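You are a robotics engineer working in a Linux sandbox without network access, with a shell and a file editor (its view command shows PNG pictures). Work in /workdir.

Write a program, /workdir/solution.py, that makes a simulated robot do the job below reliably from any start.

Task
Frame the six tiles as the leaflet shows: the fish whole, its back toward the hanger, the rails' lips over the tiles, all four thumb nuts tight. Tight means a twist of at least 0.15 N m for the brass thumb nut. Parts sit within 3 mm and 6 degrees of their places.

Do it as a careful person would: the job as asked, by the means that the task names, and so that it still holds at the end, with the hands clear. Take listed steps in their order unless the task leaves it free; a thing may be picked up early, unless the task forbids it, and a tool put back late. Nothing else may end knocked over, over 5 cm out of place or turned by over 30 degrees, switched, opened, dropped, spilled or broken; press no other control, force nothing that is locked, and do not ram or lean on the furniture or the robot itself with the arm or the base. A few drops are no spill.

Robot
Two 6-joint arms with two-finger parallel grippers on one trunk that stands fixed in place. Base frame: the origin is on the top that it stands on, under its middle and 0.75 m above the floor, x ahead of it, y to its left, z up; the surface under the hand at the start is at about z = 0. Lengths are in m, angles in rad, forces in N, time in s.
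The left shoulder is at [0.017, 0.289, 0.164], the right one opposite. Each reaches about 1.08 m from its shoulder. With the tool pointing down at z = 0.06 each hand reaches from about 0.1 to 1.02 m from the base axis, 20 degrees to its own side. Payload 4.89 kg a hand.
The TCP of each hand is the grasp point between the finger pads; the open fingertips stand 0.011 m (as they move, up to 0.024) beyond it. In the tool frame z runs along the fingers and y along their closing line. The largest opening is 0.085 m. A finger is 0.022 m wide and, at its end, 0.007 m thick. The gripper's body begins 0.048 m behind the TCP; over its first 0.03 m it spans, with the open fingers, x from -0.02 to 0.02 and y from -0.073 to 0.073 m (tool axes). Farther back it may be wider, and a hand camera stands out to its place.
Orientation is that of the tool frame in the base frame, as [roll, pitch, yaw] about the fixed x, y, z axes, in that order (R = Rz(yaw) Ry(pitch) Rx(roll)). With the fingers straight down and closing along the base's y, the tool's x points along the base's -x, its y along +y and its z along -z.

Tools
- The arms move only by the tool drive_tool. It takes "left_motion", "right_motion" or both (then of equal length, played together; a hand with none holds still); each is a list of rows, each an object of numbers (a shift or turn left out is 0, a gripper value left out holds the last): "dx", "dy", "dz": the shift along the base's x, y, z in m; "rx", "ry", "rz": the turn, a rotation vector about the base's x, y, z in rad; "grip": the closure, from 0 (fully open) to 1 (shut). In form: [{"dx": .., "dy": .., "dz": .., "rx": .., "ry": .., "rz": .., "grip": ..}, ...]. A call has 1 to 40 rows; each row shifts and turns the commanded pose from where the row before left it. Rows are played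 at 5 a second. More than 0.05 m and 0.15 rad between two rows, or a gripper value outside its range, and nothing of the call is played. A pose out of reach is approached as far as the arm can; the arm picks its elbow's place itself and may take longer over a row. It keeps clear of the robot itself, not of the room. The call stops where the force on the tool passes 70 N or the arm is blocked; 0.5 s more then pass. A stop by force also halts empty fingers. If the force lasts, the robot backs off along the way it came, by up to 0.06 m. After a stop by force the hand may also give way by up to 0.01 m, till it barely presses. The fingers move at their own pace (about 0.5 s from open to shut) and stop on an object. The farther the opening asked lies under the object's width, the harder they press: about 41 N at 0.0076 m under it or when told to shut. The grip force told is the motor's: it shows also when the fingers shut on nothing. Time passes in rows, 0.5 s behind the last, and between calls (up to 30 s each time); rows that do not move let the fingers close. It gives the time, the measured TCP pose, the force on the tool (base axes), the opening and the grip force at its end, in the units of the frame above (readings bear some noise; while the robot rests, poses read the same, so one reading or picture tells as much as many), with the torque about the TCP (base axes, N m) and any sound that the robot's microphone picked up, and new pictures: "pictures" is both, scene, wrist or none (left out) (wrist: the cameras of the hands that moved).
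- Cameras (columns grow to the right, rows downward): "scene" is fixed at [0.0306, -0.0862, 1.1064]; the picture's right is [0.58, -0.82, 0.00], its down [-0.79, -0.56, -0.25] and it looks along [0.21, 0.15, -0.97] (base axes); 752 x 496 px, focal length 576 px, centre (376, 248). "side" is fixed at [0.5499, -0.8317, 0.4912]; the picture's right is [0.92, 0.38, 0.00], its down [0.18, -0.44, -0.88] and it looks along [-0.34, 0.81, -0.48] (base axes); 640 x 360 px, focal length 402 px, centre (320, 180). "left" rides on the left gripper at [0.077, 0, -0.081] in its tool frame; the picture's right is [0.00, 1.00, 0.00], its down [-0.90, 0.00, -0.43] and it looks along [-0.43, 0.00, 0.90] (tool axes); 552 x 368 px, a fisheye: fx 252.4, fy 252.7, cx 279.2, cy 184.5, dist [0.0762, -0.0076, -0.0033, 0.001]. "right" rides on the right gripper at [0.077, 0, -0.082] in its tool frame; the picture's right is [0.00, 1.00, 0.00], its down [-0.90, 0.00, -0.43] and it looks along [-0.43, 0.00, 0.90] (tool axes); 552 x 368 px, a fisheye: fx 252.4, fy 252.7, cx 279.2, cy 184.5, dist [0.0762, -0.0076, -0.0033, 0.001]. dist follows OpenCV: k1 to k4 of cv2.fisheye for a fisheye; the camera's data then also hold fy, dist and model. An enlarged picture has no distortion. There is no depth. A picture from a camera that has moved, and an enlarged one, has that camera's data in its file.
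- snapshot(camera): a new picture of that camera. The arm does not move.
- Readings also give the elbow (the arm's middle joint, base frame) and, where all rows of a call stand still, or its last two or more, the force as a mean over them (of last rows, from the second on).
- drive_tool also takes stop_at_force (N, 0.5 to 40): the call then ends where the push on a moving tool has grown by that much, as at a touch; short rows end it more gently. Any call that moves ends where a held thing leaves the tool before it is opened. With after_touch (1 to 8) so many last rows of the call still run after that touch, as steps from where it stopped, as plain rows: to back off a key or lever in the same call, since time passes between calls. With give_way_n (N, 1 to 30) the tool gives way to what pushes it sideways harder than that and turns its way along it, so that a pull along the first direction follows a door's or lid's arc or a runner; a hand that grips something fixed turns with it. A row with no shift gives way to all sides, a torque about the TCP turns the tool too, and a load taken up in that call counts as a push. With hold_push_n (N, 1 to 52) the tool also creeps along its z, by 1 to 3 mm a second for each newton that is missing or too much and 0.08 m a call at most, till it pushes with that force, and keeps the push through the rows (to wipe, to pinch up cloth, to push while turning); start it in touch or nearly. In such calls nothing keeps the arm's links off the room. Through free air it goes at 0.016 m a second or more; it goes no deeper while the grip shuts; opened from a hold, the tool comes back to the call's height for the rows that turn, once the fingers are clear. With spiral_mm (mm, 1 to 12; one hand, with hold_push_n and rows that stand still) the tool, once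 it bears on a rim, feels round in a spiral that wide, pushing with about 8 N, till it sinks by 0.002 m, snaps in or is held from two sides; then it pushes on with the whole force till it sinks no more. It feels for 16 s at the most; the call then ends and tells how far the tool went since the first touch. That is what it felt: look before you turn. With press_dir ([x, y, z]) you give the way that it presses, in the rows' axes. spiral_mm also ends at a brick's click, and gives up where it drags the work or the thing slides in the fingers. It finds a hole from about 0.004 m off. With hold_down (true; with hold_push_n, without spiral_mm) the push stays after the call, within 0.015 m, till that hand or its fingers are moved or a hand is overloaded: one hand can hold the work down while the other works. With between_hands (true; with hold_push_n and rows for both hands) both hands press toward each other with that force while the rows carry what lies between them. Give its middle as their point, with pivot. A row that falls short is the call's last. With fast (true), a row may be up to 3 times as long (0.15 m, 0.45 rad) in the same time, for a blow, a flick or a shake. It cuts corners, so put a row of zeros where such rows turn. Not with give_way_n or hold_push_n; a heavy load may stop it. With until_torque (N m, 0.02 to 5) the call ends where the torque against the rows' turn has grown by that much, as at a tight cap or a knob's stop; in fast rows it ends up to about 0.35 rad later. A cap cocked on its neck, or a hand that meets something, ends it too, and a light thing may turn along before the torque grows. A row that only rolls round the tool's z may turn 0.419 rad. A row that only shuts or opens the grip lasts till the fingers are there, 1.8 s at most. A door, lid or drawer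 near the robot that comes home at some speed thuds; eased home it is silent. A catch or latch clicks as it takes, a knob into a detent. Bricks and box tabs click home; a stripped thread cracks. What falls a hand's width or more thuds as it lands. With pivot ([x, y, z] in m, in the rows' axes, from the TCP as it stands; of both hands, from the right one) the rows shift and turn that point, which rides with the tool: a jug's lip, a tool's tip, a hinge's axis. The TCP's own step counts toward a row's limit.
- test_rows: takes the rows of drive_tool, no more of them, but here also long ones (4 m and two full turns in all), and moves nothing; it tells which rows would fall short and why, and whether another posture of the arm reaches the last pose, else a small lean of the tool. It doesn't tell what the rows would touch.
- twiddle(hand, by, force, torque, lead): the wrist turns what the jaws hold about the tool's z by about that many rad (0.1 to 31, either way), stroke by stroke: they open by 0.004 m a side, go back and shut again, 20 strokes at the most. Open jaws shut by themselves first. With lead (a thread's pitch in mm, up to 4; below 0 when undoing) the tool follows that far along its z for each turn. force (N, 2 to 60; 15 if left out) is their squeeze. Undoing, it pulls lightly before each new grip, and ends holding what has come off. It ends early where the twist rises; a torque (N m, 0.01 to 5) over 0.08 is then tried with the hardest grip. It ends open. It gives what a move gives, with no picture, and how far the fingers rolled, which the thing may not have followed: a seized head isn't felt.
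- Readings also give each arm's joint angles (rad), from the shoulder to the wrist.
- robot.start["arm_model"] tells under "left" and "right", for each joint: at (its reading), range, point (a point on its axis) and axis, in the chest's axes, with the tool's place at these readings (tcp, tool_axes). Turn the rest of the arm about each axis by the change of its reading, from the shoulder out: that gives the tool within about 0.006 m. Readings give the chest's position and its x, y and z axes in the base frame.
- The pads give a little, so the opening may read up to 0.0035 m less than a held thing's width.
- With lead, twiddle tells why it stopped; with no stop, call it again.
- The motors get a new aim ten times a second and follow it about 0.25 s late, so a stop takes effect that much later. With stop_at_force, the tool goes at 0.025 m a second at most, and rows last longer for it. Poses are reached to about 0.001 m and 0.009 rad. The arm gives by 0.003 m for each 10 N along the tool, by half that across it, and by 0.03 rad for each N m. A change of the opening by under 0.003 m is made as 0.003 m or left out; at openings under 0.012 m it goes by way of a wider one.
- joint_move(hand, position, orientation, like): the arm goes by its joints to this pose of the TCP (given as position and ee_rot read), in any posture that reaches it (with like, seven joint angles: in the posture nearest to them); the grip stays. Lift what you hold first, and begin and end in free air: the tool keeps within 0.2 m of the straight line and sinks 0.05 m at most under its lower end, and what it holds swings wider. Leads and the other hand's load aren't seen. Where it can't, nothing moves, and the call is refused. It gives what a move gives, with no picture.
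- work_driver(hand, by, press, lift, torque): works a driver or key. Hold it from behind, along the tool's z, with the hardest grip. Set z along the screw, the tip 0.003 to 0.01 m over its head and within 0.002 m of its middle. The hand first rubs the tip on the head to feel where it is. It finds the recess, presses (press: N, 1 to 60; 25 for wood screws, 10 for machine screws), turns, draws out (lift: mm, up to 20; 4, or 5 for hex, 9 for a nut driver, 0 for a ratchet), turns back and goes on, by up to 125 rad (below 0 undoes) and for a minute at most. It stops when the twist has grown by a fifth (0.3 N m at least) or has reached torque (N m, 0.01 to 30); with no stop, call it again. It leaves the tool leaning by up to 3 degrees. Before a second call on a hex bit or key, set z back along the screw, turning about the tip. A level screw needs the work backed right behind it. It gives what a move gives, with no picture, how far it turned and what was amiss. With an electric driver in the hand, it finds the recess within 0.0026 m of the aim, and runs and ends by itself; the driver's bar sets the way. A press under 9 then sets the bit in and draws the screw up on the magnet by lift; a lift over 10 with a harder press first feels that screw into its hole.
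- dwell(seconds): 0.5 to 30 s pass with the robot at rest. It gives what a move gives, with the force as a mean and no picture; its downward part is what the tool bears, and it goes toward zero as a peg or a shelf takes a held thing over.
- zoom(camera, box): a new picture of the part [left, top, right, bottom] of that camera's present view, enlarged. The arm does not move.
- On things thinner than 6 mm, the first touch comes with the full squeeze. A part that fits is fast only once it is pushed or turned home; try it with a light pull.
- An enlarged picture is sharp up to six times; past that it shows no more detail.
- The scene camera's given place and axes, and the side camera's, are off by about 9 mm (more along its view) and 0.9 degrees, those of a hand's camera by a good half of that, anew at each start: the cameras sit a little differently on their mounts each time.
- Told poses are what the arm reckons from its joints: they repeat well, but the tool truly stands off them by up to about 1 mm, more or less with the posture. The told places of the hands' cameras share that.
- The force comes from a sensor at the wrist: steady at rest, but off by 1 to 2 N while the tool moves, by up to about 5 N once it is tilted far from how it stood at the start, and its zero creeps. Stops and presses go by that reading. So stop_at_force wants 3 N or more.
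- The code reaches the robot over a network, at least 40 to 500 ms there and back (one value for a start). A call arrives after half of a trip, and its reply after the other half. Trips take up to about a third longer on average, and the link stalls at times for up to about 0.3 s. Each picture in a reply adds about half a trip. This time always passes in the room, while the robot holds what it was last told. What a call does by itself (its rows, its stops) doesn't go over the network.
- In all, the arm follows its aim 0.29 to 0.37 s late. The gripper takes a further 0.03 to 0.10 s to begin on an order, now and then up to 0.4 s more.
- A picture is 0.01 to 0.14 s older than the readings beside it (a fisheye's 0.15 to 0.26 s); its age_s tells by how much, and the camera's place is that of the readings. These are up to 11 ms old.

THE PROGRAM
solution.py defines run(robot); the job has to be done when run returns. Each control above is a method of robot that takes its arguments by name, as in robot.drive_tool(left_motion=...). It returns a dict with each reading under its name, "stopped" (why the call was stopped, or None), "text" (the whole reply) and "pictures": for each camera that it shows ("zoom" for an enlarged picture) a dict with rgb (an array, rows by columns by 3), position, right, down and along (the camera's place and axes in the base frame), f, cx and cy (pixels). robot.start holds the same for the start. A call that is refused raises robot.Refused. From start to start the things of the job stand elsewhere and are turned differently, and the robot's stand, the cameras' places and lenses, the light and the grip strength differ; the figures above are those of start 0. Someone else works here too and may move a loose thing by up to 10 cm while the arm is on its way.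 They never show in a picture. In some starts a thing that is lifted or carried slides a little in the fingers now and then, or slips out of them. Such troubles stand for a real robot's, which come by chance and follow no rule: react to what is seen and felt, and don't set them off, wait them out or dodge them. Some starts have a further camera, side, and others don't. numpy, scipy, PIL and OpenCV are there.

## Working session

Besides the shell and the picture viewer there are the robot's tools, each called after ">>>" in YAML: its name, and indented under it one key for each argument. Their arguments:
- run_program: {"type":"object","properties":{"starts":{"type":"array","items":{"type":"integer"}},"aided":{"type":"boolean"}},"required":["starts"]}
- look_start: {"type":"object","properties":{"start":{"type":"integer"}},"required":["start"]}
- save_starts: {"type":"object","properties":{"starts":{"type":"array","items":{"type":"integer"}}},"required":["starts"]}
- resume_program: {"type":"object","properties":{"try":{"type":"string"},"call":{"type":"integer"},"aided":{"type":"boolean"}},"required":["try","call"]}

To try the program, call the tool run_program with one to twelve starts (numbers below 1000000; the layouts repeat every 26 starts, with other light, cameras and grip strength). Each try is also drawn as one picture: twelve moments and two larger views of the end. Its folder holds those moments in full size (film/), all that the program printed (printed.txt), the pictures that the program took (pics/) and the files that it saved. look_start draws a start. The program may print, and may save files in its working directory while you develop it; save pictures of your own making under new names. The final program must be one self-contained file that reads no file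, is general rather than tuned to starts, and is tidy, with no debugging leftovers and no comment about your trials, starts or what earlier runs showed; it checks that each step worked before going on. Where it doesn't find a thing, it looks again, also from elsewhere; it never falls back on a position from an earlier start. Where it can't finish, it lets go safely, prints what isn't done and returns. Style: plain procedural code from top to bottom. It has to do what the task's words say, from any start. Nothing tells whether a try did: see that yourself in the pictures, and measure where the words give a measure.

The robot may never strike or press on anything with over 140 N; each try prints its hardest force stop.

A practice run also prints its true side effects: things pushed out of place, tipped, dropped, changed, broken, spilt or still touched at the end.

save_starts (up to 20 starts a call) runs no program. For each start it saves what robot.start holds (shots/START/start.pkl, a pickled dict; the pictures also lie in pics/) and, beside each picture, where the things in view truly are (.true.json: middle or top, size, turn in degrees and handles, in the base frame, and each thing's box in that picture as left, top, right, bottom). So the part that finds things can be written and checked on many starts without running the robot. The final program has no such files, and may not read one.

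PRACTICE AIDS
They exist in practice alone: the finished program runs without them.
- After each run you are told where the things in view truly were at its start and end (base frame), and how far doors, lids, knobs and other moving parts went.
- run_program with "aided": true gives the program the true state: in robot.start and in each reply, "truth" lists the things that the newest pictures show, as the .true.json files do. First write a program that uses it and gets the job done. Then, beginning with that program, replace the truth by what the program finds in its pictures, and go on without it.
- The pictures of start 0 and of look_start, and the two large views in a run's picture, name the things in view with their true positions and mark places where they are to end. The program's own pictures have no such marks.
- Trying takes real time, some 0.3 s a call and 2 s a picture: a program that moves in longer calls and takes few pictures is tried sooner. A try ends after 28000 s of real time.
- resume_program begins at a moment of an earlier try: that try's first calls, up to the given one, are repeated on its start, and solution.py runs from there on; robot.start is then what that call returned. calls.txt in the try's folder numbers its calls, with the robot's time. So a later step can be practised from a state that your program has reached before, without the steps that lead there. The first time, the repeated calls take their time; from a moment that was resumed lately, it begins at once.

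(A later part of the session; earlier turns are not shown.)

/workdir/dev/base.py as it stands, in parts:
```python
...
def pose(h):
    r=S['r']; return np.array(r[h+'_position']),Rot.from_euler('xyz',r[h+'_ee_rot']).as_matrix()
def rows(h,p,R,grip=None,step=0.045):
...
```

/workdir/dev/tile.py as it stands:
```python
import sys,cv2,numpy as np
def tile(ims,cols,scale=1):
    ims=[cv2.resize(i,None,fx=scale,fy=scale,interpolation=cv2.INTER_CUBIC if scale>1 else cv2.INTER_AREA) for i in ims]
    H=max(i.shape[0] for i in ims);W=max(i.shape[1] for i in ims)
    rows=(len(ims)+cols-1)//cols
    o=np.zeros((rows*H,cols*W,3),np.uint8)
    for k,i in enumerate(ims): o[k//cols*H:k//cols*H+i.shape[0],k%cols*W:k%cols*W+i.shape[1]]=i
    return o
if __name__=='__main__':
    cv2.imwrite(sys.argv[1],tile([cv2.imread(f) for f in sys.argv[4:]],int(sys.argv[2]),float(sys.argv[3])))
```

View /workdir/tmp/a.png

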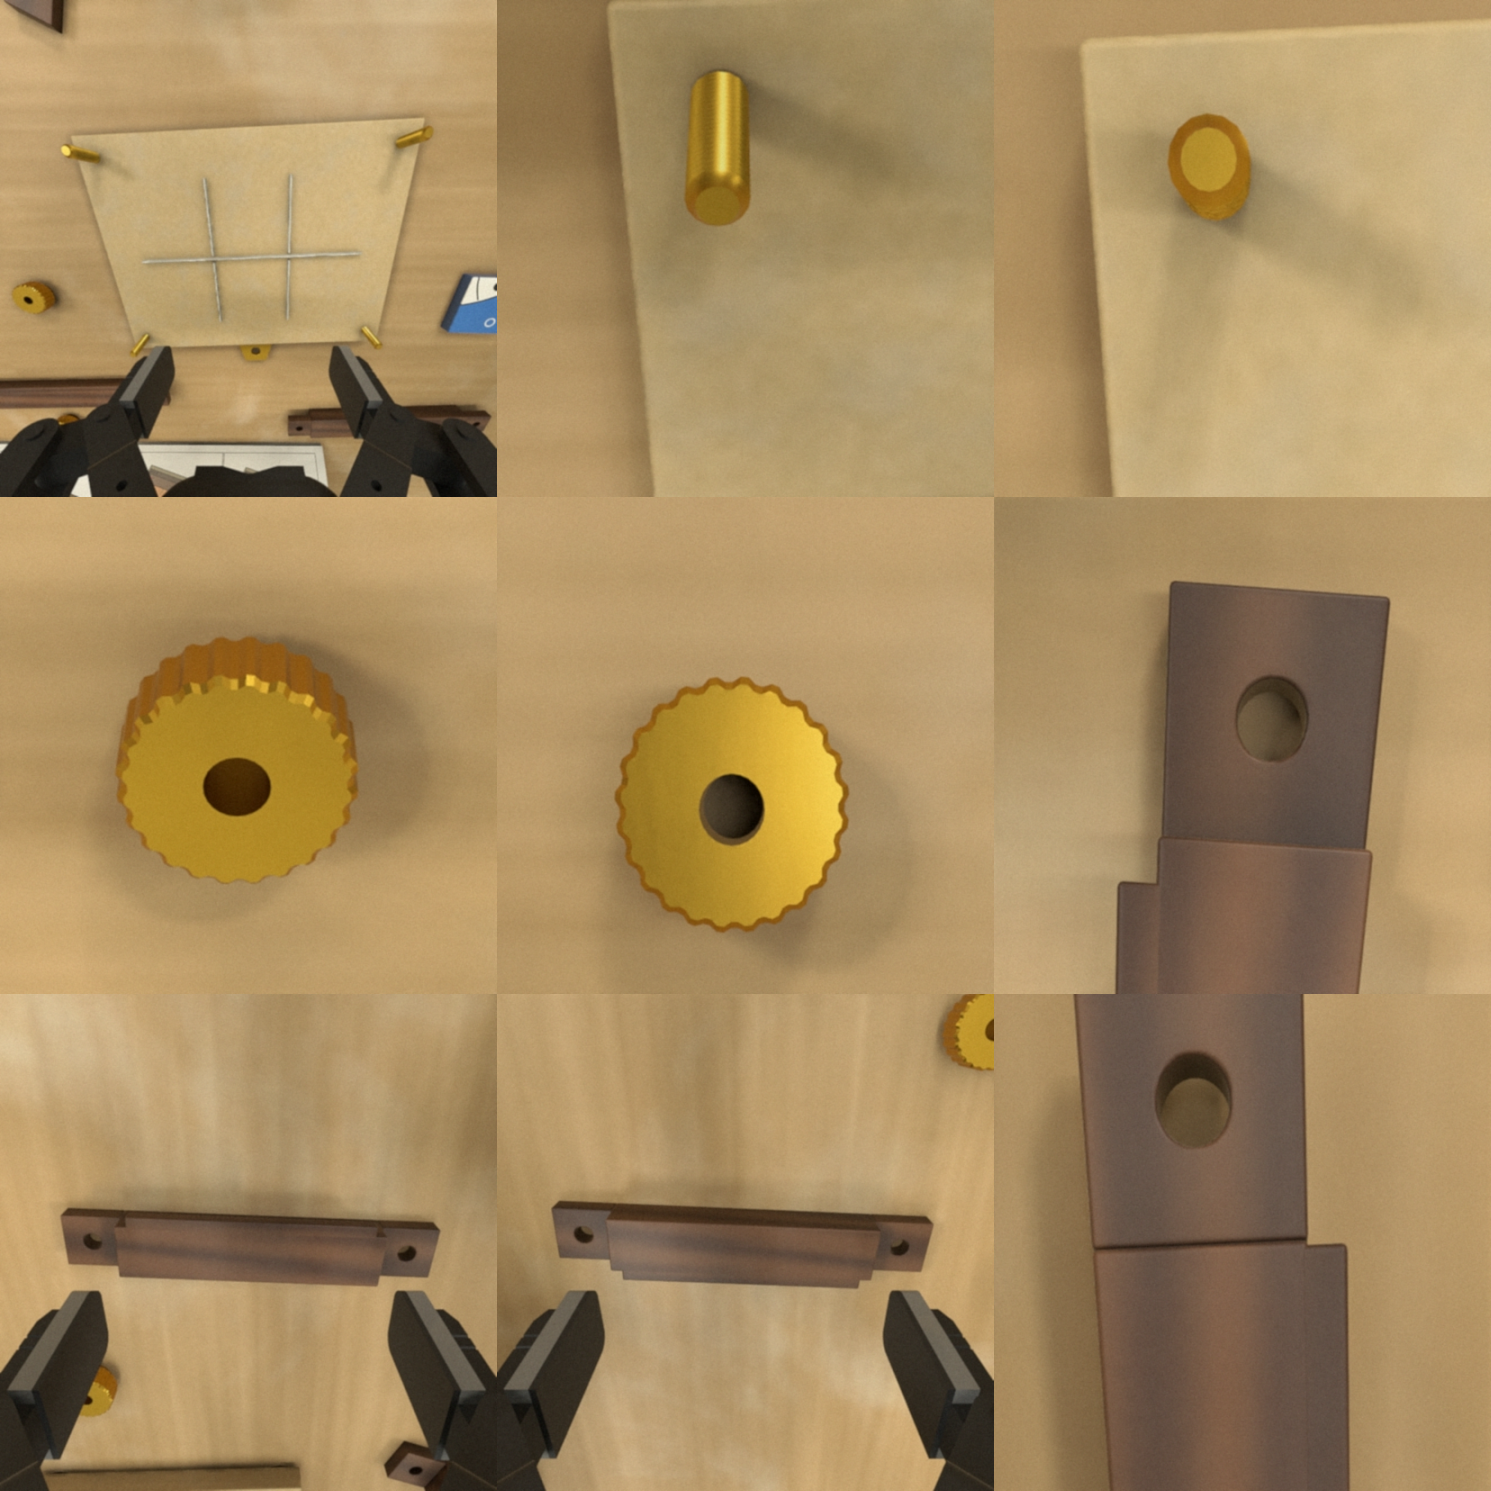

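```bash
mkdir -p /workdir/src; cd /workdir; cat > src/10_geometry.py <<'E'

# ---------------------------------------------------------------- poses

def pose_at(x=0.0, y=0.0, z=0.0, yaw=0.0):
    c, s = np.cos(yaw), np.sin(yaw)
    return np.array([[c, -s, 0, x], [s, c, 0, y], [0, 0, 1, z], [0, 0, 0, 1.0]])


def small_move(step):
    """The pose for a shift (three numbers) and a rotation vector (three more)."""
    pose = np.eye(4)
    pose[:3, :3] = cv2.Rodrigues(np.array(step[3:6], float))[0]
    pose[:3, 3] = step[:3]
    return pose


def moved(pose, points):
    return np.asarray(points, float) @ pose[:3, :3].T + pose[:3, 3]


def yaw_of(pose):
    return float(np.arctan2(pose[1, 0], pose[0, 0]))


def wrapped(angle):
    return (angle + np.pi) % (2 * np.pi) - np.pi


def levelled(pose, z):
    return pose_at(pose[0, 3], pose[1, 3], z, yaw_of(pose))


def apart(a, b):
    return float(np.linalg.norm(a[:2, 3] - b[:2, 3]))
E
cat > src/30_fit.py <<'E'

# ---------------------------------------------------------------- pictures

def camera_pose(picture):
    pose = np.eye(4)
    axes = np.stack([picture["right"], picture["down"], picture["along"]], axis=1)
    pose[:3, :3] = Rotation.from_matrix(axes).as_matrix()
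    pose[:3, 3] = picture["position"]
    return pose


def make_view(picture, correction, blockers=()):
    """A picture with its corrected camera pose and the (pose, shape) pairs that may hide things in it."""
    return {"rgb": picture["rgb"], "pose": camera_pose(picture) @ correction, "dist": picture.get("dist"),
            "f": np.array([picture["f"], picture.get("fy", picture["f"])]),
            "centre": np.array([picture["cx"], picture["cy"]]) - PIXEL_CENTRE, "blockers": list(blockers),
            "log": np.log(picture["rgb"].astype(np.float32) + 25.0)}


def pixels(view, points):
    """Where points, given in the camera's frame, show in the picture."""
    flat, depth = points[..., :2], points[..., 2]
    if view["dist"] is None:
        return view["centre"] + view["f"] * flat / np.maximum(depth, 1e-3)[..., None]
    radius = np.maximum(np.linalg.norm(flat, axis=-1), 1e-9)
    angle = np.minimum(np.arctan2(radius, depth), 1.5)
    bent = angle * np.polyval([*view["dist"][::-1], 1.0], angle ** 2)
    return view["centre"] + view["f"] * flat * (bent / radius)[..., None]


def project(view, points):
    return pixels(view, moved(inv(view["pose"]), points))


def in_picture(view, uv, border=3):
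    height, width = view["rgb"].shape[:2]
    inside = ((uv >= border) & (uv < [width - 1 - border, height - 1 - border])).all(axis=-1)
    if view["dist"] is not None:
        inside &= np.linalg.norm((uv - view["centre"]) / view["f"], axis=-1) < FISHEYE_RIM
    return inside


def sample(image, uv):
    uv = np.asarray(uv, np.float32)
    return cv2.remap(image, uv[..., 0], uv[..., 1], cv2.INTER_LINEAR, borderMode=cv2.BORDER_REPLICATE)


def hidden(points, eye, solids):
    """Which points the solids hide from the eye; all in the base frame."""
    result = np.zeros(len(points), bool)
    for pose, shape in solids:
        start = moved(inv(pose), points)
        ray = moved(inv(pose), eye) - start
        ray[np.abs(ray) < 1e-9] = 1e-9
        length = np.linalg.norm(ray, axis=1)
        for low, high in shape["boxes"]:
            a, b = (low - start) / ray, (high - start) / ray
            enter, leave = np.minimum(a, b).max(axis=1), np.maximum(a, b).min(axis=1)
            result |= (np.minimum(leave, 1) - np.maximum(enter, 0)) * length > 0.3 * MM
        for x, y, radius, bottom, top in shape["posts"]:
            offset = start[:, :2] - (x, y)
            square = (ray[:, :2] ** 2).sum(axis=1)
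            middle = -(offset * ray[:, :2]).sum(axis=1) / square
            half = np.sqrt(np.maximum(middle ** 2 - ((offset ** 2).sum(axis=1) - (0.97 * radius) ** 2) / square, 0))
            a, b = (bottom - start[:, 2]) / ray[:, 2], (top - start[:, 2]) / ray[:, 2]
            enter = np.maximum(np.maximum(middle - half, np.minimum(a, b)), 0)
            leave = np.minimum(np.minimum(middle + half, np.maximum(a, b)), 1)
            result |= (leave - enter) * length > 0.3 * MM
    return result


def seen(view, points, solids=()):
    return (in_picture(view, project(view, points))
            & ~hidden(points, view["pose"][:3, 3], view["blockers"] + list(solids)))


# ---------------------------------------------------------------- fitting a shape's edges to pictures

def edge_samples(view, shape, pose):
    """Points on the shape's visible edges, the edges' directions and which of them are thin ribs."""
    eye = moved(inv(pose), view["pose"][:3, 3])
    lines = [(a, b, 3 * MM, False) for a, b in shape["lines"]] + [(a, b, 3 * MM, True) for a, b in shape["ribs"]]
    for x, y, radius, bottom, top in shape["posts"]:
        away = np.hypot(eye[0] - x, eye[1] - y)
        for side in (-1, 1) if away > 0.02 else ():
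            angle = np.arctan2(eye[1] - y, eye[0] - x) + side * np.arccos(radius / away)
            foot = [x + radius * np.cos(angle), y + radius * np.sin(angle)]
            lines.append((np.array([*foot, bottom]), np.array([*foot, top]), 1.2 * MM, False))
    points, directions, ribs = [], [], []
    for a, b, spacing, rib in lines:
        length = np.linalg.norm(b - a)
        count = max(2, int(length / spacing))
        points.append(a + np.outer((np.arange(count) + 0.5) / count, b - a))
        directions.append(np.tile((b - a) / length, (count, 1)))
        ribs.append(np.full(count, rib))
    for x, y, z, radius, count in shape["rings"]:
        angle = np.arange(count) * 2 * np.pi / count
        points.append(np.stack([x + radius * np.cos(angle), y + radius * np.sin(angle), z + 0 * angle], axis=1))
        directions.append(np.stack([-np.sin(angle), np.cos(angle), 0 * angle], axis=1))
        ribs.append(np.zeros(count, bool))
    points, directions, ribs = np.vstack(points), np.vstack(directions), np.concatenate(ribs)
    keep = seen(view, moved(pose, points), [(pose, shape)])
    return points[keep], directions[keep], ribs[keep]


def edge_profiles(view, to_camera, points, directions, ribs, reach):
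    """The edge strength along each sample's normal, up to reach (m) to either side."""
    in_camera = moved(to_camera, points)
    uv = pixels(view, in_camera)
    along = pixels(view, moved(to_camera, points + 0.1 * MM * directions)) - uv
    along /= np.maximum(np.linalg.norm(along, axis=1, keepdims=True), 1e-9)
    normal = along[:, ::-1] * [-1, 1]
    scale = view["f"][0] / np.linalg.norm(in_camera, axis=1) * MM
    unit = max(1.0, 0.15 * np.median(scale))
    half = int(np.ceil(2 * reach / MM * np.median(scale) / unit)) + 10
    offsets = np.arange(-half, half + 1) * unit / 2
    spots = uv[:, None] + offsets[None, :, None] * normal[:, None]
    colours = np.mean([sample(view["log"], spots + t * unit * along[:, None]) for t in (-2, -1, 0, 1, 2)], axis=0)
    strength = np.linalg.norm(gaussian_filter1d(colours, 1.6, axis=1, order=1), axis=2) * 2
    if ribs.any():
        width = max(2.0, 1.8 * np.median(scale) / unit)
        grey = colours[ribs, :, 2] - colours[ribs, :, 0]
        strength[ribs] = np.maximum(-gaussian_filter1d(grey, width, axis=1, order=2), 0) * width ** 2
    return {"uv": uv, "normal": normal, "scale": scale, "offsets": offsets, "strength": strength, "unit": unit}


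def nearest_edges(profiles, reach):
    """For each sample the offset (pixels) of the best edge near it, and that edge's strength."""
    strength, offsets = profiles["strength"], profiles["offsets"]
    before, middle, after = strength[:, :-2], strength[:, 1:-1], strength[:, 2:]
    spread = np.maximum(reach / MM * profiles["scale"], 1.2)[:, None]
    peaks = np.where((middle >= before) & (middle > after), middle, 0)
    best = (np.sqrt(peaks) * np.exp(-(offsets[1:-1] / spread) ** 2)).argmax(axis=1)
    row = np.arange(len(best))
    bend = np.minimum(before[row, best] - 2 * middle[row, best] + after[row, best], -1e-9)
    shift = np.clip(0.5 * (before[row, best] - after[row, best]) / bend, -0.5, 0.5)
    return offsets[best + 1] + shift * (offsets[1] - offsets[0]), peaks[row, best]


def fit_edges(views, shape, place, spreads, reaches=(1.5, 1.0, 0.6, 0.4)):
    """Finds the numbers x for which place(x, view), the shape's pose, lays its edges on those in the views.

    Spreads tell how far each number is expected to lie from zero. Gives x and the share of edges that were met.
    """
    spreads = np.asarray(spreads, float)
    x = np.zeros(len(spreads))
    share = 0.0
    for reach in reaches:
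        slopes, misses, trusts, tolerances = [], [], [], []
        for view in views:
            points, directions, ribs = edge_samples(view, shape, place(x, view))
            if len(points) < 8:
                continue
            from_base = inv(view["pose"])
            profiles = edge_profiles(view, from_base @ place(x, view), points, directions, ribs, 2 * reach * MM)
            offset, strength = nearest_edges(profiles, reach * MM)
            shifted = [pixels(view, moved(from_base @ place(x + step, view), points)) for step in 1e-5 * np.eye(len(x))]
            slope = ((np.array(shifted) - profiles["uv"]) * profiles["normal"]).sum(axis=2).T / 1e-5
            slopes.append(slope / profiles["scale"][:, None])
            misses.append(offset / profiles["scale"])
            trusts.append(np.clip((strength - 0.012) / 0.03, 0, 1))
            tolerances.append(np.maximum(0.3, 0.8 / profiles["scale"]))
        if not slopes:
            return x, 0.0
        slope, miss, trust, tolerance = (np.concatenate(a) for a in (slopes, misses, trusts, tolerances))
        step = np.zeros(len(x))
        for _ in range(6):
            weight = trust / (1 + ((miss - slope @ step) / (0.4 * max(reach, 0.5))) ** 2) ** 2 / EDGE_NOISE ** 2
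            normal = slope.T @ (slope * weight[:, None]) + np.diag(spreads ** -2)
            step = np.linalg.solve(normal, slope.T @ (weight * miss) - x / spreads ** 2)
        x = x + step
        share = float(np.mean((np.abs(miss - slope @ step) < tolerance) * np.minimum(2 * trust, 1)))
    return x, share


def search_edges(views, shape, pose, reach, turn):
    """The pose, up to reach (m) and turn (rad) from the given one, at which the shape's edges meet most contrast."""
    size = max(np.abs(np.array(shape["outline"])).max(), 0.01)
    grid = reach / 7
    shifts = np.linspace(-reach, reach, 15)
    turns = np.linspace(-turn, turn, 2 * min(int(np.ceil(turn * size / grid)), 6) + 1)
    steps = np.stack(np.meshgrid(shifts, shifts, turns), axis=-1).reshape(-1, 3)
    score = np.zeros(len(steps))
    for view in views:
        points, directions, ribs = edge_samples(view, shape, pose)
        if len(points) < 8:
            continue
        to_camera = inv(view["pose"]) @ pose
        profiles = edge_profiles(view, to_camera, points, directions, ribs, 1.5 * reach + turn * size)
        spacing = profiles["unit"] / 2
        blur = max(0.4 * grid / MM * np.median(profiles["scale"]) / spacing, 0.5)
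        strength = gaussian_filter1d(np.minimum(profiles["strength"], 0.1), blur, axis=1)
        shifted = [pixels(view, moved(to_camera @ pose_at(a, b, 0, c), points)) for a, b, c in 1e-5 * np.eye(3)]
        slope = ((np.array(shifted) - profiles["uv"]) * profiles["normal"]).sum(axis=2) / 1e-5
        index = np.rint((steps @ slope - profiles["offsets"][0]) / spacing).astype(int)
        score += strength[np.arange(len(points)), np.clip(index, 0, strength.shape[1] - 1)].sum(axis=1)
    x, y, yaw = steps[np.argmax(score - 1e-3 * np.linalg.norm(steps, axis=1))]
    return pose @ pose_at(x, y, 0, yaw)


def fit_pose(views, shape, pose, spreads, reach=0.0, turn=0.0):
    """Refines a pose in all six ways, after a search along the shape's own plane if reach is given."""
    if reach:
        pose = search_edges(views, shape, pose, reach, turn)
    x, share = fit_edges(views, shape, lambda x, view: pose @ small_move(x), spreads)
    return pose @ small_move(x), share
E
cat > dev/head.py <<'E'
import cv2, numpy as np, pickle, sys
from numpy.linalg import inv
from scipy.ndimage import gaussian_filter1d
from scipy.spatial.transform import Rotation
MM=0.001; PIXEL_CENTRE=0.5; FISHEYE_RIM=1.1; EDGE_NOISE=0.5
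exec(open('/workdir/src/10_geometry.py').read()); exec(open('/workdir/src/30_fit.py').read())
sys.path.insert(0,'/workdir/dev')
from tile import tile
def ortho(view,pose,z,x0,x1,y0,y1,res):
    xs=np.arange(x0,x1,res)+res/2; ys=np.arange(y1,y0,-res)-res/2
    X,Y=np.meshgrid(xs,ys); P=np.stack([X,Y,0*X+z],-1)
    return sample(view['rgb'],project(view,moved(pose,P)))
def overlay(view,shape,pose,k=1,img=None):
    im=cv2.resize(view['rgb'],None,fx=k,fy=k,interpolation=cv2.INTER_CUBIC) if img is None else img
    p,d,r=edge_samples(view,shape,pose)
    for u in project(view,moved(pose,p)): cv2.circle(im,tuple(int(a) for a in np.round(((u+.5)*k-.5)*16)),10,(255,0,0),-1,cv2.LINE_AA,4)
    return im
E
cat > tmp/cal.py <<'E'
exec(open('dev/head.py').read())
D=pickle.load(open('runs/006_start17/D.pkl','rb'))
def board(hx=98,hy=72.5,zt=12,sx=87,sy=61.5,st=37,rr=3,rx=25.5,zr=1.5,rt=2,ch=1.5):
    A=lambda *a:np.array(a)*MM
    c=[A(hx,hy,zt),A(-hx,hy,zt),A(-hx,-hy,zt),A(hx,-hy,zt)]
    studs=[(i*sx*MM,j*sy*MM) for i in(-1,1) for j in(-1,1)]
    return dict(lines=[(c[i],c[(i+1)%4]) for i in range(4)],ribs=[(A(-70,0,zt+zr),A(70,0,zt+zr))]+[(A(s*rx,-45,zt+zr),A(s*rx,45,zt+zr)) for s in(-1,1)],
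      posts=[(x,y,rr*MM,zt*MM,(st-ch)*MM) for x,y in studs],rings=[(x,y,st*MM,rt*MM,10) for x,y in studs],boxes=[],outline=[(.098,.0725)])
if __name__=='__main__':
  B=pose_at(0.301,-0.0154,0,np.radians(-88))
  sh=board()
  V=[make_view(d['zoom'][0],np.eye(4)) for d in D[:9]]
  # per-view fits, then joint
  Ps=[]
  for v in V:
    p,s=fit_pose([v],sh,B,[.01,.01,.01,.02,.02,.03],0.01,0.03)
    print(np.round(p[:3,3]*1000,2),np.round(Rotation.from_matrix(inv(B)[:3,:3]@p[:3,:3]).as_rotvec()*1000,1),round(s,2)); Ps.append(p)
  from scipy.optimize import least_squares
  pts=np.array([[i*.087,j*.06,.02] for i in(-1,1) for j in(-1,1)])
  f=lambda x:np.concatenate([(moved(v['pose']@small_move(x[:6])@inv(v['pose'])@p,pts)-moved(B@pose_at(x[6],x[7],0,x[8]),pts)).ravel() for v,p in zip(V,Ps)])
  r=least_squares(f,np.zeros(9),loss='soft_l1',f_scale=.001); print(np.round(r.x*1000,2),np.abs(r.fun).mean()*1000)
  C=small_move(r.x[:6]); B=B@pose_at(r.x[6],r.x[7],0,r.x[8])
  V=[make_view(d['zoom'][0],C) for d in D[:9]]
  x,s=fit_edges(V,sh,lambda x,v:v['pose']@inv(small_move(x[:6]))@inv(v['pose'])@B@pose_at(x[6],x[7],x[9],x[8]),[.005]*3+[.01]*3+[.005,.005,.02,1e-6])
  print(np.round(x*1000,2),s); C=C@small_move(x[:6]); B=B@pose_at(x[6],x[7],0,x[8])
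  V=[make_view(d['zoom'][0],C) for d in D[:9]]
  for v in V:
    p,s=fit_pose([v],sh,B,[.01,.01,.01,.02,.02,.03]); q=inv(B)@p
    print(np.round(q[:3,3]*1000,2),np.round(Rotation.from_matrix(q[:3,:3]).as_rotvec()*1000,1),round(s,2))
  pickle.dump((C,B),open('tmp/CB.pkl','wb'))
  cv2.imwrite('tmp/a.png',tile([overlay(V[3],sh,B,2)[250:850]]+[overlay(make_view(D[i]['zoom'][0],C),sh,B,1) for i in(9,)],2)[...,::-1])
E
python3 tmp/cal.py
```

```text
[305.04 -17.4   -2.58] [ 12.6 -16.1   9.4] 0.67
[305.5  -16.44  -0.84] [16.2 -4.3  9.4] 0.45
[ 3.0266e+02 -1.3390e+01  5.0000e-02] [2.4 1.6 7.9] 0.52
[297.58 -12.24  -1.87] [ -3.9 -17.9   4.8] 0.58
[294.65 -15.2   -0.61] [-25.9 -11.4   7. ] 0.52
[ 3.0096e+02 -1.2570e+01 -2.0000e-01] [-0.5  3.  11.7] 0.43
[304.73 -17.81  -4.52] [ 4.8 -2.4  8.8] 0.95
[302.2  -20.04  -1.32] [29.3  7.3  4.8] 0.52
[297.24 -20.11  -1.91] [-7.1 14.8  8. ] 0.66
[ 1.26 -3.22 -2.91  2.24 -3.07  2.69  0.8  -1.12  4.18] 0.777826465081278
[-0.22  1.23 -3.17  0.51  2.77 -8.35  0.17 -0.07  9.14 -0.  ] 0.8264856934547424
[-0.01 -0.06 -0.11] [-0.  -4.1  0.1] 0.92
[-0.31  0.15  0.08] [ 1.1 -2.6 -0.2] 0.87
[ 0.18  0.11 -0.12] [ 0.4 -1.8  0.4] 0.86
[-0.11 -0.07  0.01] [-1.1 -0.7  0.3] 0.87
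[-0.25  0.01 -0.25] [-7.5 -2.9 -1. ] 0.72
[ 0.24  0.02 -0.25] [-0.   0.4  0.2] 0.79
[-0.07 -0.17 -0.08] [ 1.6 -4.4  0.5] 0.95
[-0.    0.   -0.04] [-1.8 -2.3 -0.1] 0.88
[ 0.03  0.01 -0.08] [-1.3 -2.3 -0.4] 0.87
```

View /workdir/tmp/a.png

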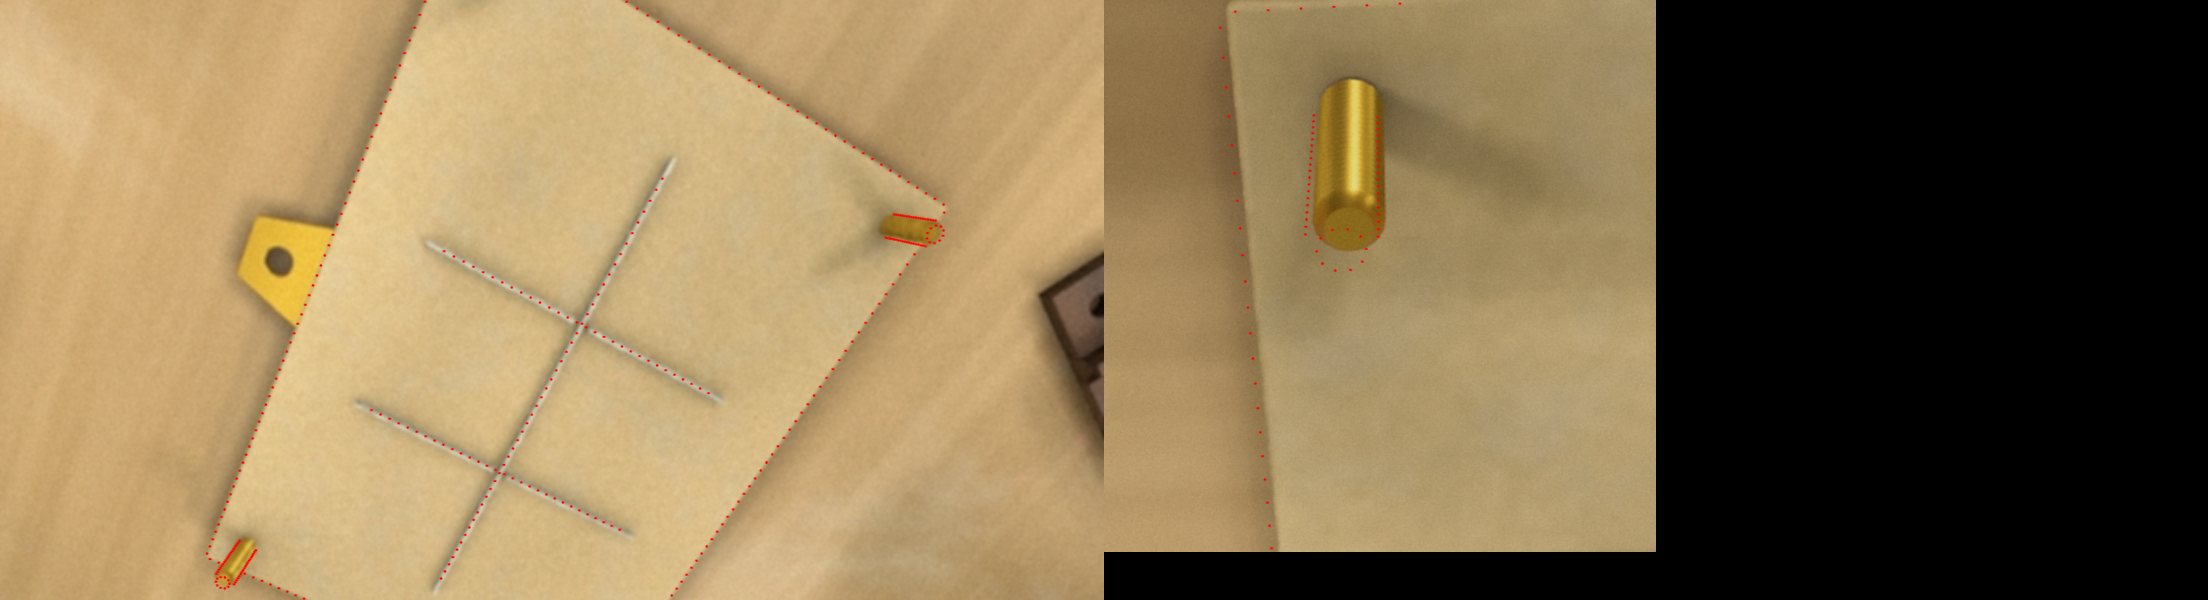

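```bash
cd /workdir; cat > dev/dims.py <<'E'
def dims_fit(pics,mk,d0,free,C,B,freeC=True,reaches=(2.5,1.5,1,.6,.4,.4),pv=0.0003):
    """free dims + pose (+camera) + small per-view shifts"""
    global seen
    d=dict(d0); n=len(free); nv=len(pics)
    for reach in reaches:
        J=[];M=[];W=[]
        for vi,pic in enumerate(pics):
            v=make_view(pic,C); sh=mk(**d)
            keepfn=seen; store={}
            def rec(view,pts,sol=()):
                store['k']=keepfn(view,pts,sol); return store['k']
            seen=rec; p,dr,rb=edge_samples(v,sh,B)
            if len(p)<8: seen=keepfn; continue
            seen=lambda *a:store['k']
            tc=inv(v['pose'])@B
            pr=edge_profiles(v,tc,p,dr,rb,2*reach*MM); off,st=nearest_edges(pr,reach*MM)
            cols=[]
            for k in free:
                dd=dict(d); dd[k]+=1e-4
                try: p2=edge_samples(v,mk(**dd),B)[0]
                except IndexError: dd[k]-=2e-4; p2=2*p-edge_samples(v,mk(**dd),B)[0]
                cols.append((pixels(v,moved(tc,p2))-pr['uv'])/1e-4)
            seen=keepfn
            for e in np.eye(6)*1e-6: cols.append((pixels(v,moved(inv(small_move(e))@tc,p))-pr['uv'])/1e-3*freeC)
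            for a,b,c in np.eye(3)*1e-6: cols.append((pixels(v,moved(tc@pose_at(a,b,0,c),p))-pr['uv'])/1e-3)
            j=(np.array(cols)*pr['normal']).sum(2).T/pr['scale'][:,None]
            jv=np.zeros((len(p),3*nv))
            for q,e in enumerate(np.eye(3)*1e-6): jv[:,3*vi+q]=((pixels(v,moved(tc@pose_at(*e),p))-pr['uv'])/1e-3*pr['normal']).sum(1)/pr['scale']
            J.append(np.hstack([j,jv]));M.append(off/pr['scale']);W.append(np.clip((st-.012)/.03,0,1))
        J=np.vstack(J);M=np.concatenate(M);W=np.concatenate(W); s=np.zeros(J.shape[1])
        pri=np.r_[np.full(n+9,1e-2),np.full(3*nv,(pv*1000)**-2)]
        for _ in range(8):
            w=W/(1+((M-J@s)/(.4*max(reach,.5)))**2)**2/.25
            s=np.linalg.solve(J.T@(J*w[:,None])+np.diag(pri),J.T@(w*M))
        for i,k in enumerate(free): d[k]+=s[i]
        C=C@small_move(s[n:n+6]*1e-3*freeC); B=B@pose_at(s[n+6]*1e-3,s[n+7]*1e-3,0,s[n+8]*1e-3)
    r=M-J@s
    print({k:round(float(x),2) for k,x in d.items()},'in',np.mean(np.abs(r)<.3).round(2),'med',np.median(np.abs(r)).round(3))
    return d,C,B
E
cat > tmp/cal2.py <<'E'
__name__='x'
exec(open('tmp/cal.py').read()); exec(open('dev/dims.py').read())
C,B=pickle.load(open('tmp/CB.pkl','rb'))
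d=dict(hx=98,hy=72.5,zt=14,sx=87,sy=61.5,st=37,rr=3,rx=25.5,zr=1.5,rt=2,ch=1.5)
C0=C@small_move([0,0,-.002,0,0,0])
for PIXEL_CENTRE in (0,1,0.5):
    d2,C2,B2=dims_fit([x['zoom'][0] for x in D[:11]],board,d,['hx','hy','zt','sx','sy','st','rr','rx','zr','rt'],C0,B)
    print(np.round(C2[:3,3]*1000,2),np.round(Rotation.from_matrix(C2[:3,:3]).as_rotvec()*1000,1),np.round(B2[:2,3]*1000,2),np.degrees(yaw_of(B2)))
pickle.dump((C2,B2),open('tmp/CB2.pkl','wb'))
E
python3 tmp/cal2.py
```

```text
{'hx': 97.8, 'hy': 72.41, 'zt': 12.12, 'sx': 87.11, 'sy': 61.59, 'st': 35.3, 'rr': 2.85, 'rx': 25.49, 'zr': 2.17, 'rt': 1.92, 'ch': 1.5} in 0.85 med 0.08
[ 1.31 -1.44 -5.92] [ 3.5 -1.3 -0.1] [299.88 -16.3 ] -87.57845185609258
{'hx': 98.0, 'hy': 72.57, 'zt': 10.1, 'sx': 87.25, 'sy': 61.7, 'st': 33.28, 'rr': 2.85, 'rx': 25.51, 'zr': 2.38, 'rt': 1.9, 'ch': 1.5} in 0.86 med 0.084
[ 0.95 -2.43 -4.37] [ 5.2 -2.2  0.9] [299.83 -16.34] -87.621596056415
{'hx': 97.9, 'hy': 72.49, 'zt': 11.12, 'sx': 87.18, 'sy': 61.65, 'st': 34.26, 'rr': 2.85, 'rx': 25.5, 'zr': 2.28, 'rt': 1.9, 'ch': 1.5} in 0.85 med 0.076
[ 1.15 -1.94 -5.15] [ 4.3 -1.9  0.4] [299.85 -16.32] -87.6029367723136
```

```bash
cd /workdir; cat > tmp/cal3.py <<'E'
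__name__='x'
exec(open('tmp/cal.py').read()); exec(open('dev/dims.py').read())
C,B=pickle.load(open('tmp/CB2.pkl','rb'))
C=small_move([0,0,0,0,0,0])@C@small_move([0,0.0029*0.428,-.0029*.904,0,0,0])
d=dict(hx=98,hy=72.5,zt=14,sx=87,sy=61.5,st=37,rr=2.85,rx=25.5,zr=2,rt=1.9,ch=1.5)
d,C,B=dims_fit([x['zoom'][0] for x in D[:11]],board,d,['hx','hy','sx','sy','st','rr','rx','zr','rt'],C,B)
print(np.round(C[:3,3]*1000,2),np.round(Rotation.from_matrix(C[:3,:3]).as_rotvec()*1000,1),np.round(B[:2,3]*1000,2),np.degrees(yaw_of(B)))
pickle.dump((C,B),open('tmp/CB3.pkl','wb'))
A=lambda *a:np.array(a,float)*MM
def bx(lo,hi):
    lo=A(*lo);hi=A(*hi);L=[]
    for ax in range(3):
        for i in(0,1):
            for j in(0,1):
                a=lo.copy();o=[k for k in range(3) if k!=ax];a[o[0]]=(lo,hi)[i][o[0]];a[o[1]]=(lo,hi)[j][o[1]];b=a.copy();b[ax]=hi[ax];L.append((a,b))
    return L,(lo,hi)
def short(L=72.5,b=50.5,l=46,w=11,lw=15,H=15,lap=7.5,lz=11,hx=61.5,hr=4,up=0,hy=0):
    z0,z1=(lap,H) if up else (0,lap)
    P=[bx((-b,-w,0),(b,w,H)),bx((-l,w,lz),(l,lw,H)),bx((b,-w,z0),(L,w,z1)),bx((-L,-w,z0),(-b,w,z1))]
    return dict(lines=sum([p[0] for p in P],[]),boxes=[p[1] for p in P],ribs=[],posts=[],rings=[(s*hx*MM,hy*MM,z1*MM,hr*MM,24) for s in(-1,1)],outline=[(L*MM,.011)])
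ims=[]
for tag,P0,d in(('short',pose_at(.257,-.259,0,np.radians(177))@pose_at(0,-.002),dict(L=72.5,b=50.5,l=46,w=11,lw=15,H=15,lap=7.5,lz=11,hx=61.5,hr=4,up=0,hy=0)),('long',pose_at(.432,-.193,0,np.radians(92))@pose_at(0,-.002),dict(L=98,b=76,l=76,w=11,lw=15,H=15,lap=7.5,lz=11,hx=87,hr=4,up=1,hy=0))):
    pics=[z for x in D if x['tag']==tag for z in x['zoom']]
    V=[make_view(z,C) for z in pics]
    for fl in(0,np.pi):
        P,s=fit_pose(V[::3],short(**d),P0@pose_at(0,.002,0,fl)@pose_at(0,-.002),[.01,.01,1e-4,1e-4,1e-4,.05],.004,.03); print(fl,s)
        if fl==0 or s>best: best=s;Pb=P
    d2,_,P=dims_fit(pics,short,d,['L','b','l','w','lw','H','lap','lz','hx','hr','hy'],C,Pb,False,reaches=(1.5,1,.6,.4,.4),pv=.001)
    for i in((2,7) if tag=='short' else (1,8)):
        p,s=fit_pose([V[i]],short(**d2),P,[.001]*3+[.003]*3); ims.append(overlay(V[i],short(**d2),p))
def nut(R=11.7,H=14,hr=3.3,c=4,rt=11.3):
    return dict(lines=[],ribs=[],boxes=[],posts=[(0,0,R*MM,c*MM,(H-.5)*MM)],rings=[(0,0,H*MM,hr*MM,24),(0,0,H*MM,rt*MM,48),(0,0,c*MM,R*MM,48)],outline=[(.012,0)])
pics=[z for x in D if x['tag']=='nut' for z in x['zoom']]
d2,_,P=dims_fit(pics,nut,dict(R=11.7,H=14,hr=3.3,c=4,rt=11.3),['R','H','hr','c','rt'],C,pose_at(.333,-.182),False,pv=.0003)
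for i in(0,1):
    v=make_view(pics[i],C); p,s=fit_pose([v],nut(**d2),P,[.001]*3+[.003]*3); ims.append(overlay(v,nut(**d2),p))
cv2.imwrite('tmp/a.png',tile(ims,3,.9)[...,::-1])
E
python3 tmp/cal3.py
```

```text
{'hx': 97.9, 'hy': 72.49, 'zt': 14.0, 'sx': 87.19, 'sy': 61.65, 'st': 37.15, 'rr': 2.85, 'rx': 25.5, 'zr': 2.28, 'rt': 1.91, 'ch': 1.5} in 0.85 med 0.077
[ 1.14 -0.69 -7.76] [ 4.3 -1.8  0.3] [299.86 -16.32] -87.5952565239964
0 0.49085861444473267
3.141592653589793 0.4840652048587799
{'L': 72.83, 'b': 50.21, 'l': 45.9, 'w': 10.83, 'lw': 14.95, 'H': 14.54, 'lap': 7.02, 'lz': 8.51, 'hx': 61.94, 'hr': 3.62, 'up': 0.0, 'hy': 0.02} in 0.87 med 0.075
0 0.572609543800354
3.141592653589793 0.54752516746521
{'L': 97.75, 'b': 75.67, 'l': 74.85, 'w': 10.6, 'lw': 15.24, 'H': 15.77, 'lap': 7.65, 'lz': 12.05, 'hx': 86.92, 'hr': 3.57, 'up': 1.0, 'hy': 0.27} in 0.83 med 0.072
{'R': 12.0, 'H': 14.35, 'hr': 3.28, 'c': 6.06, 'rt': 11.32} in 0.88 med 0.049
```

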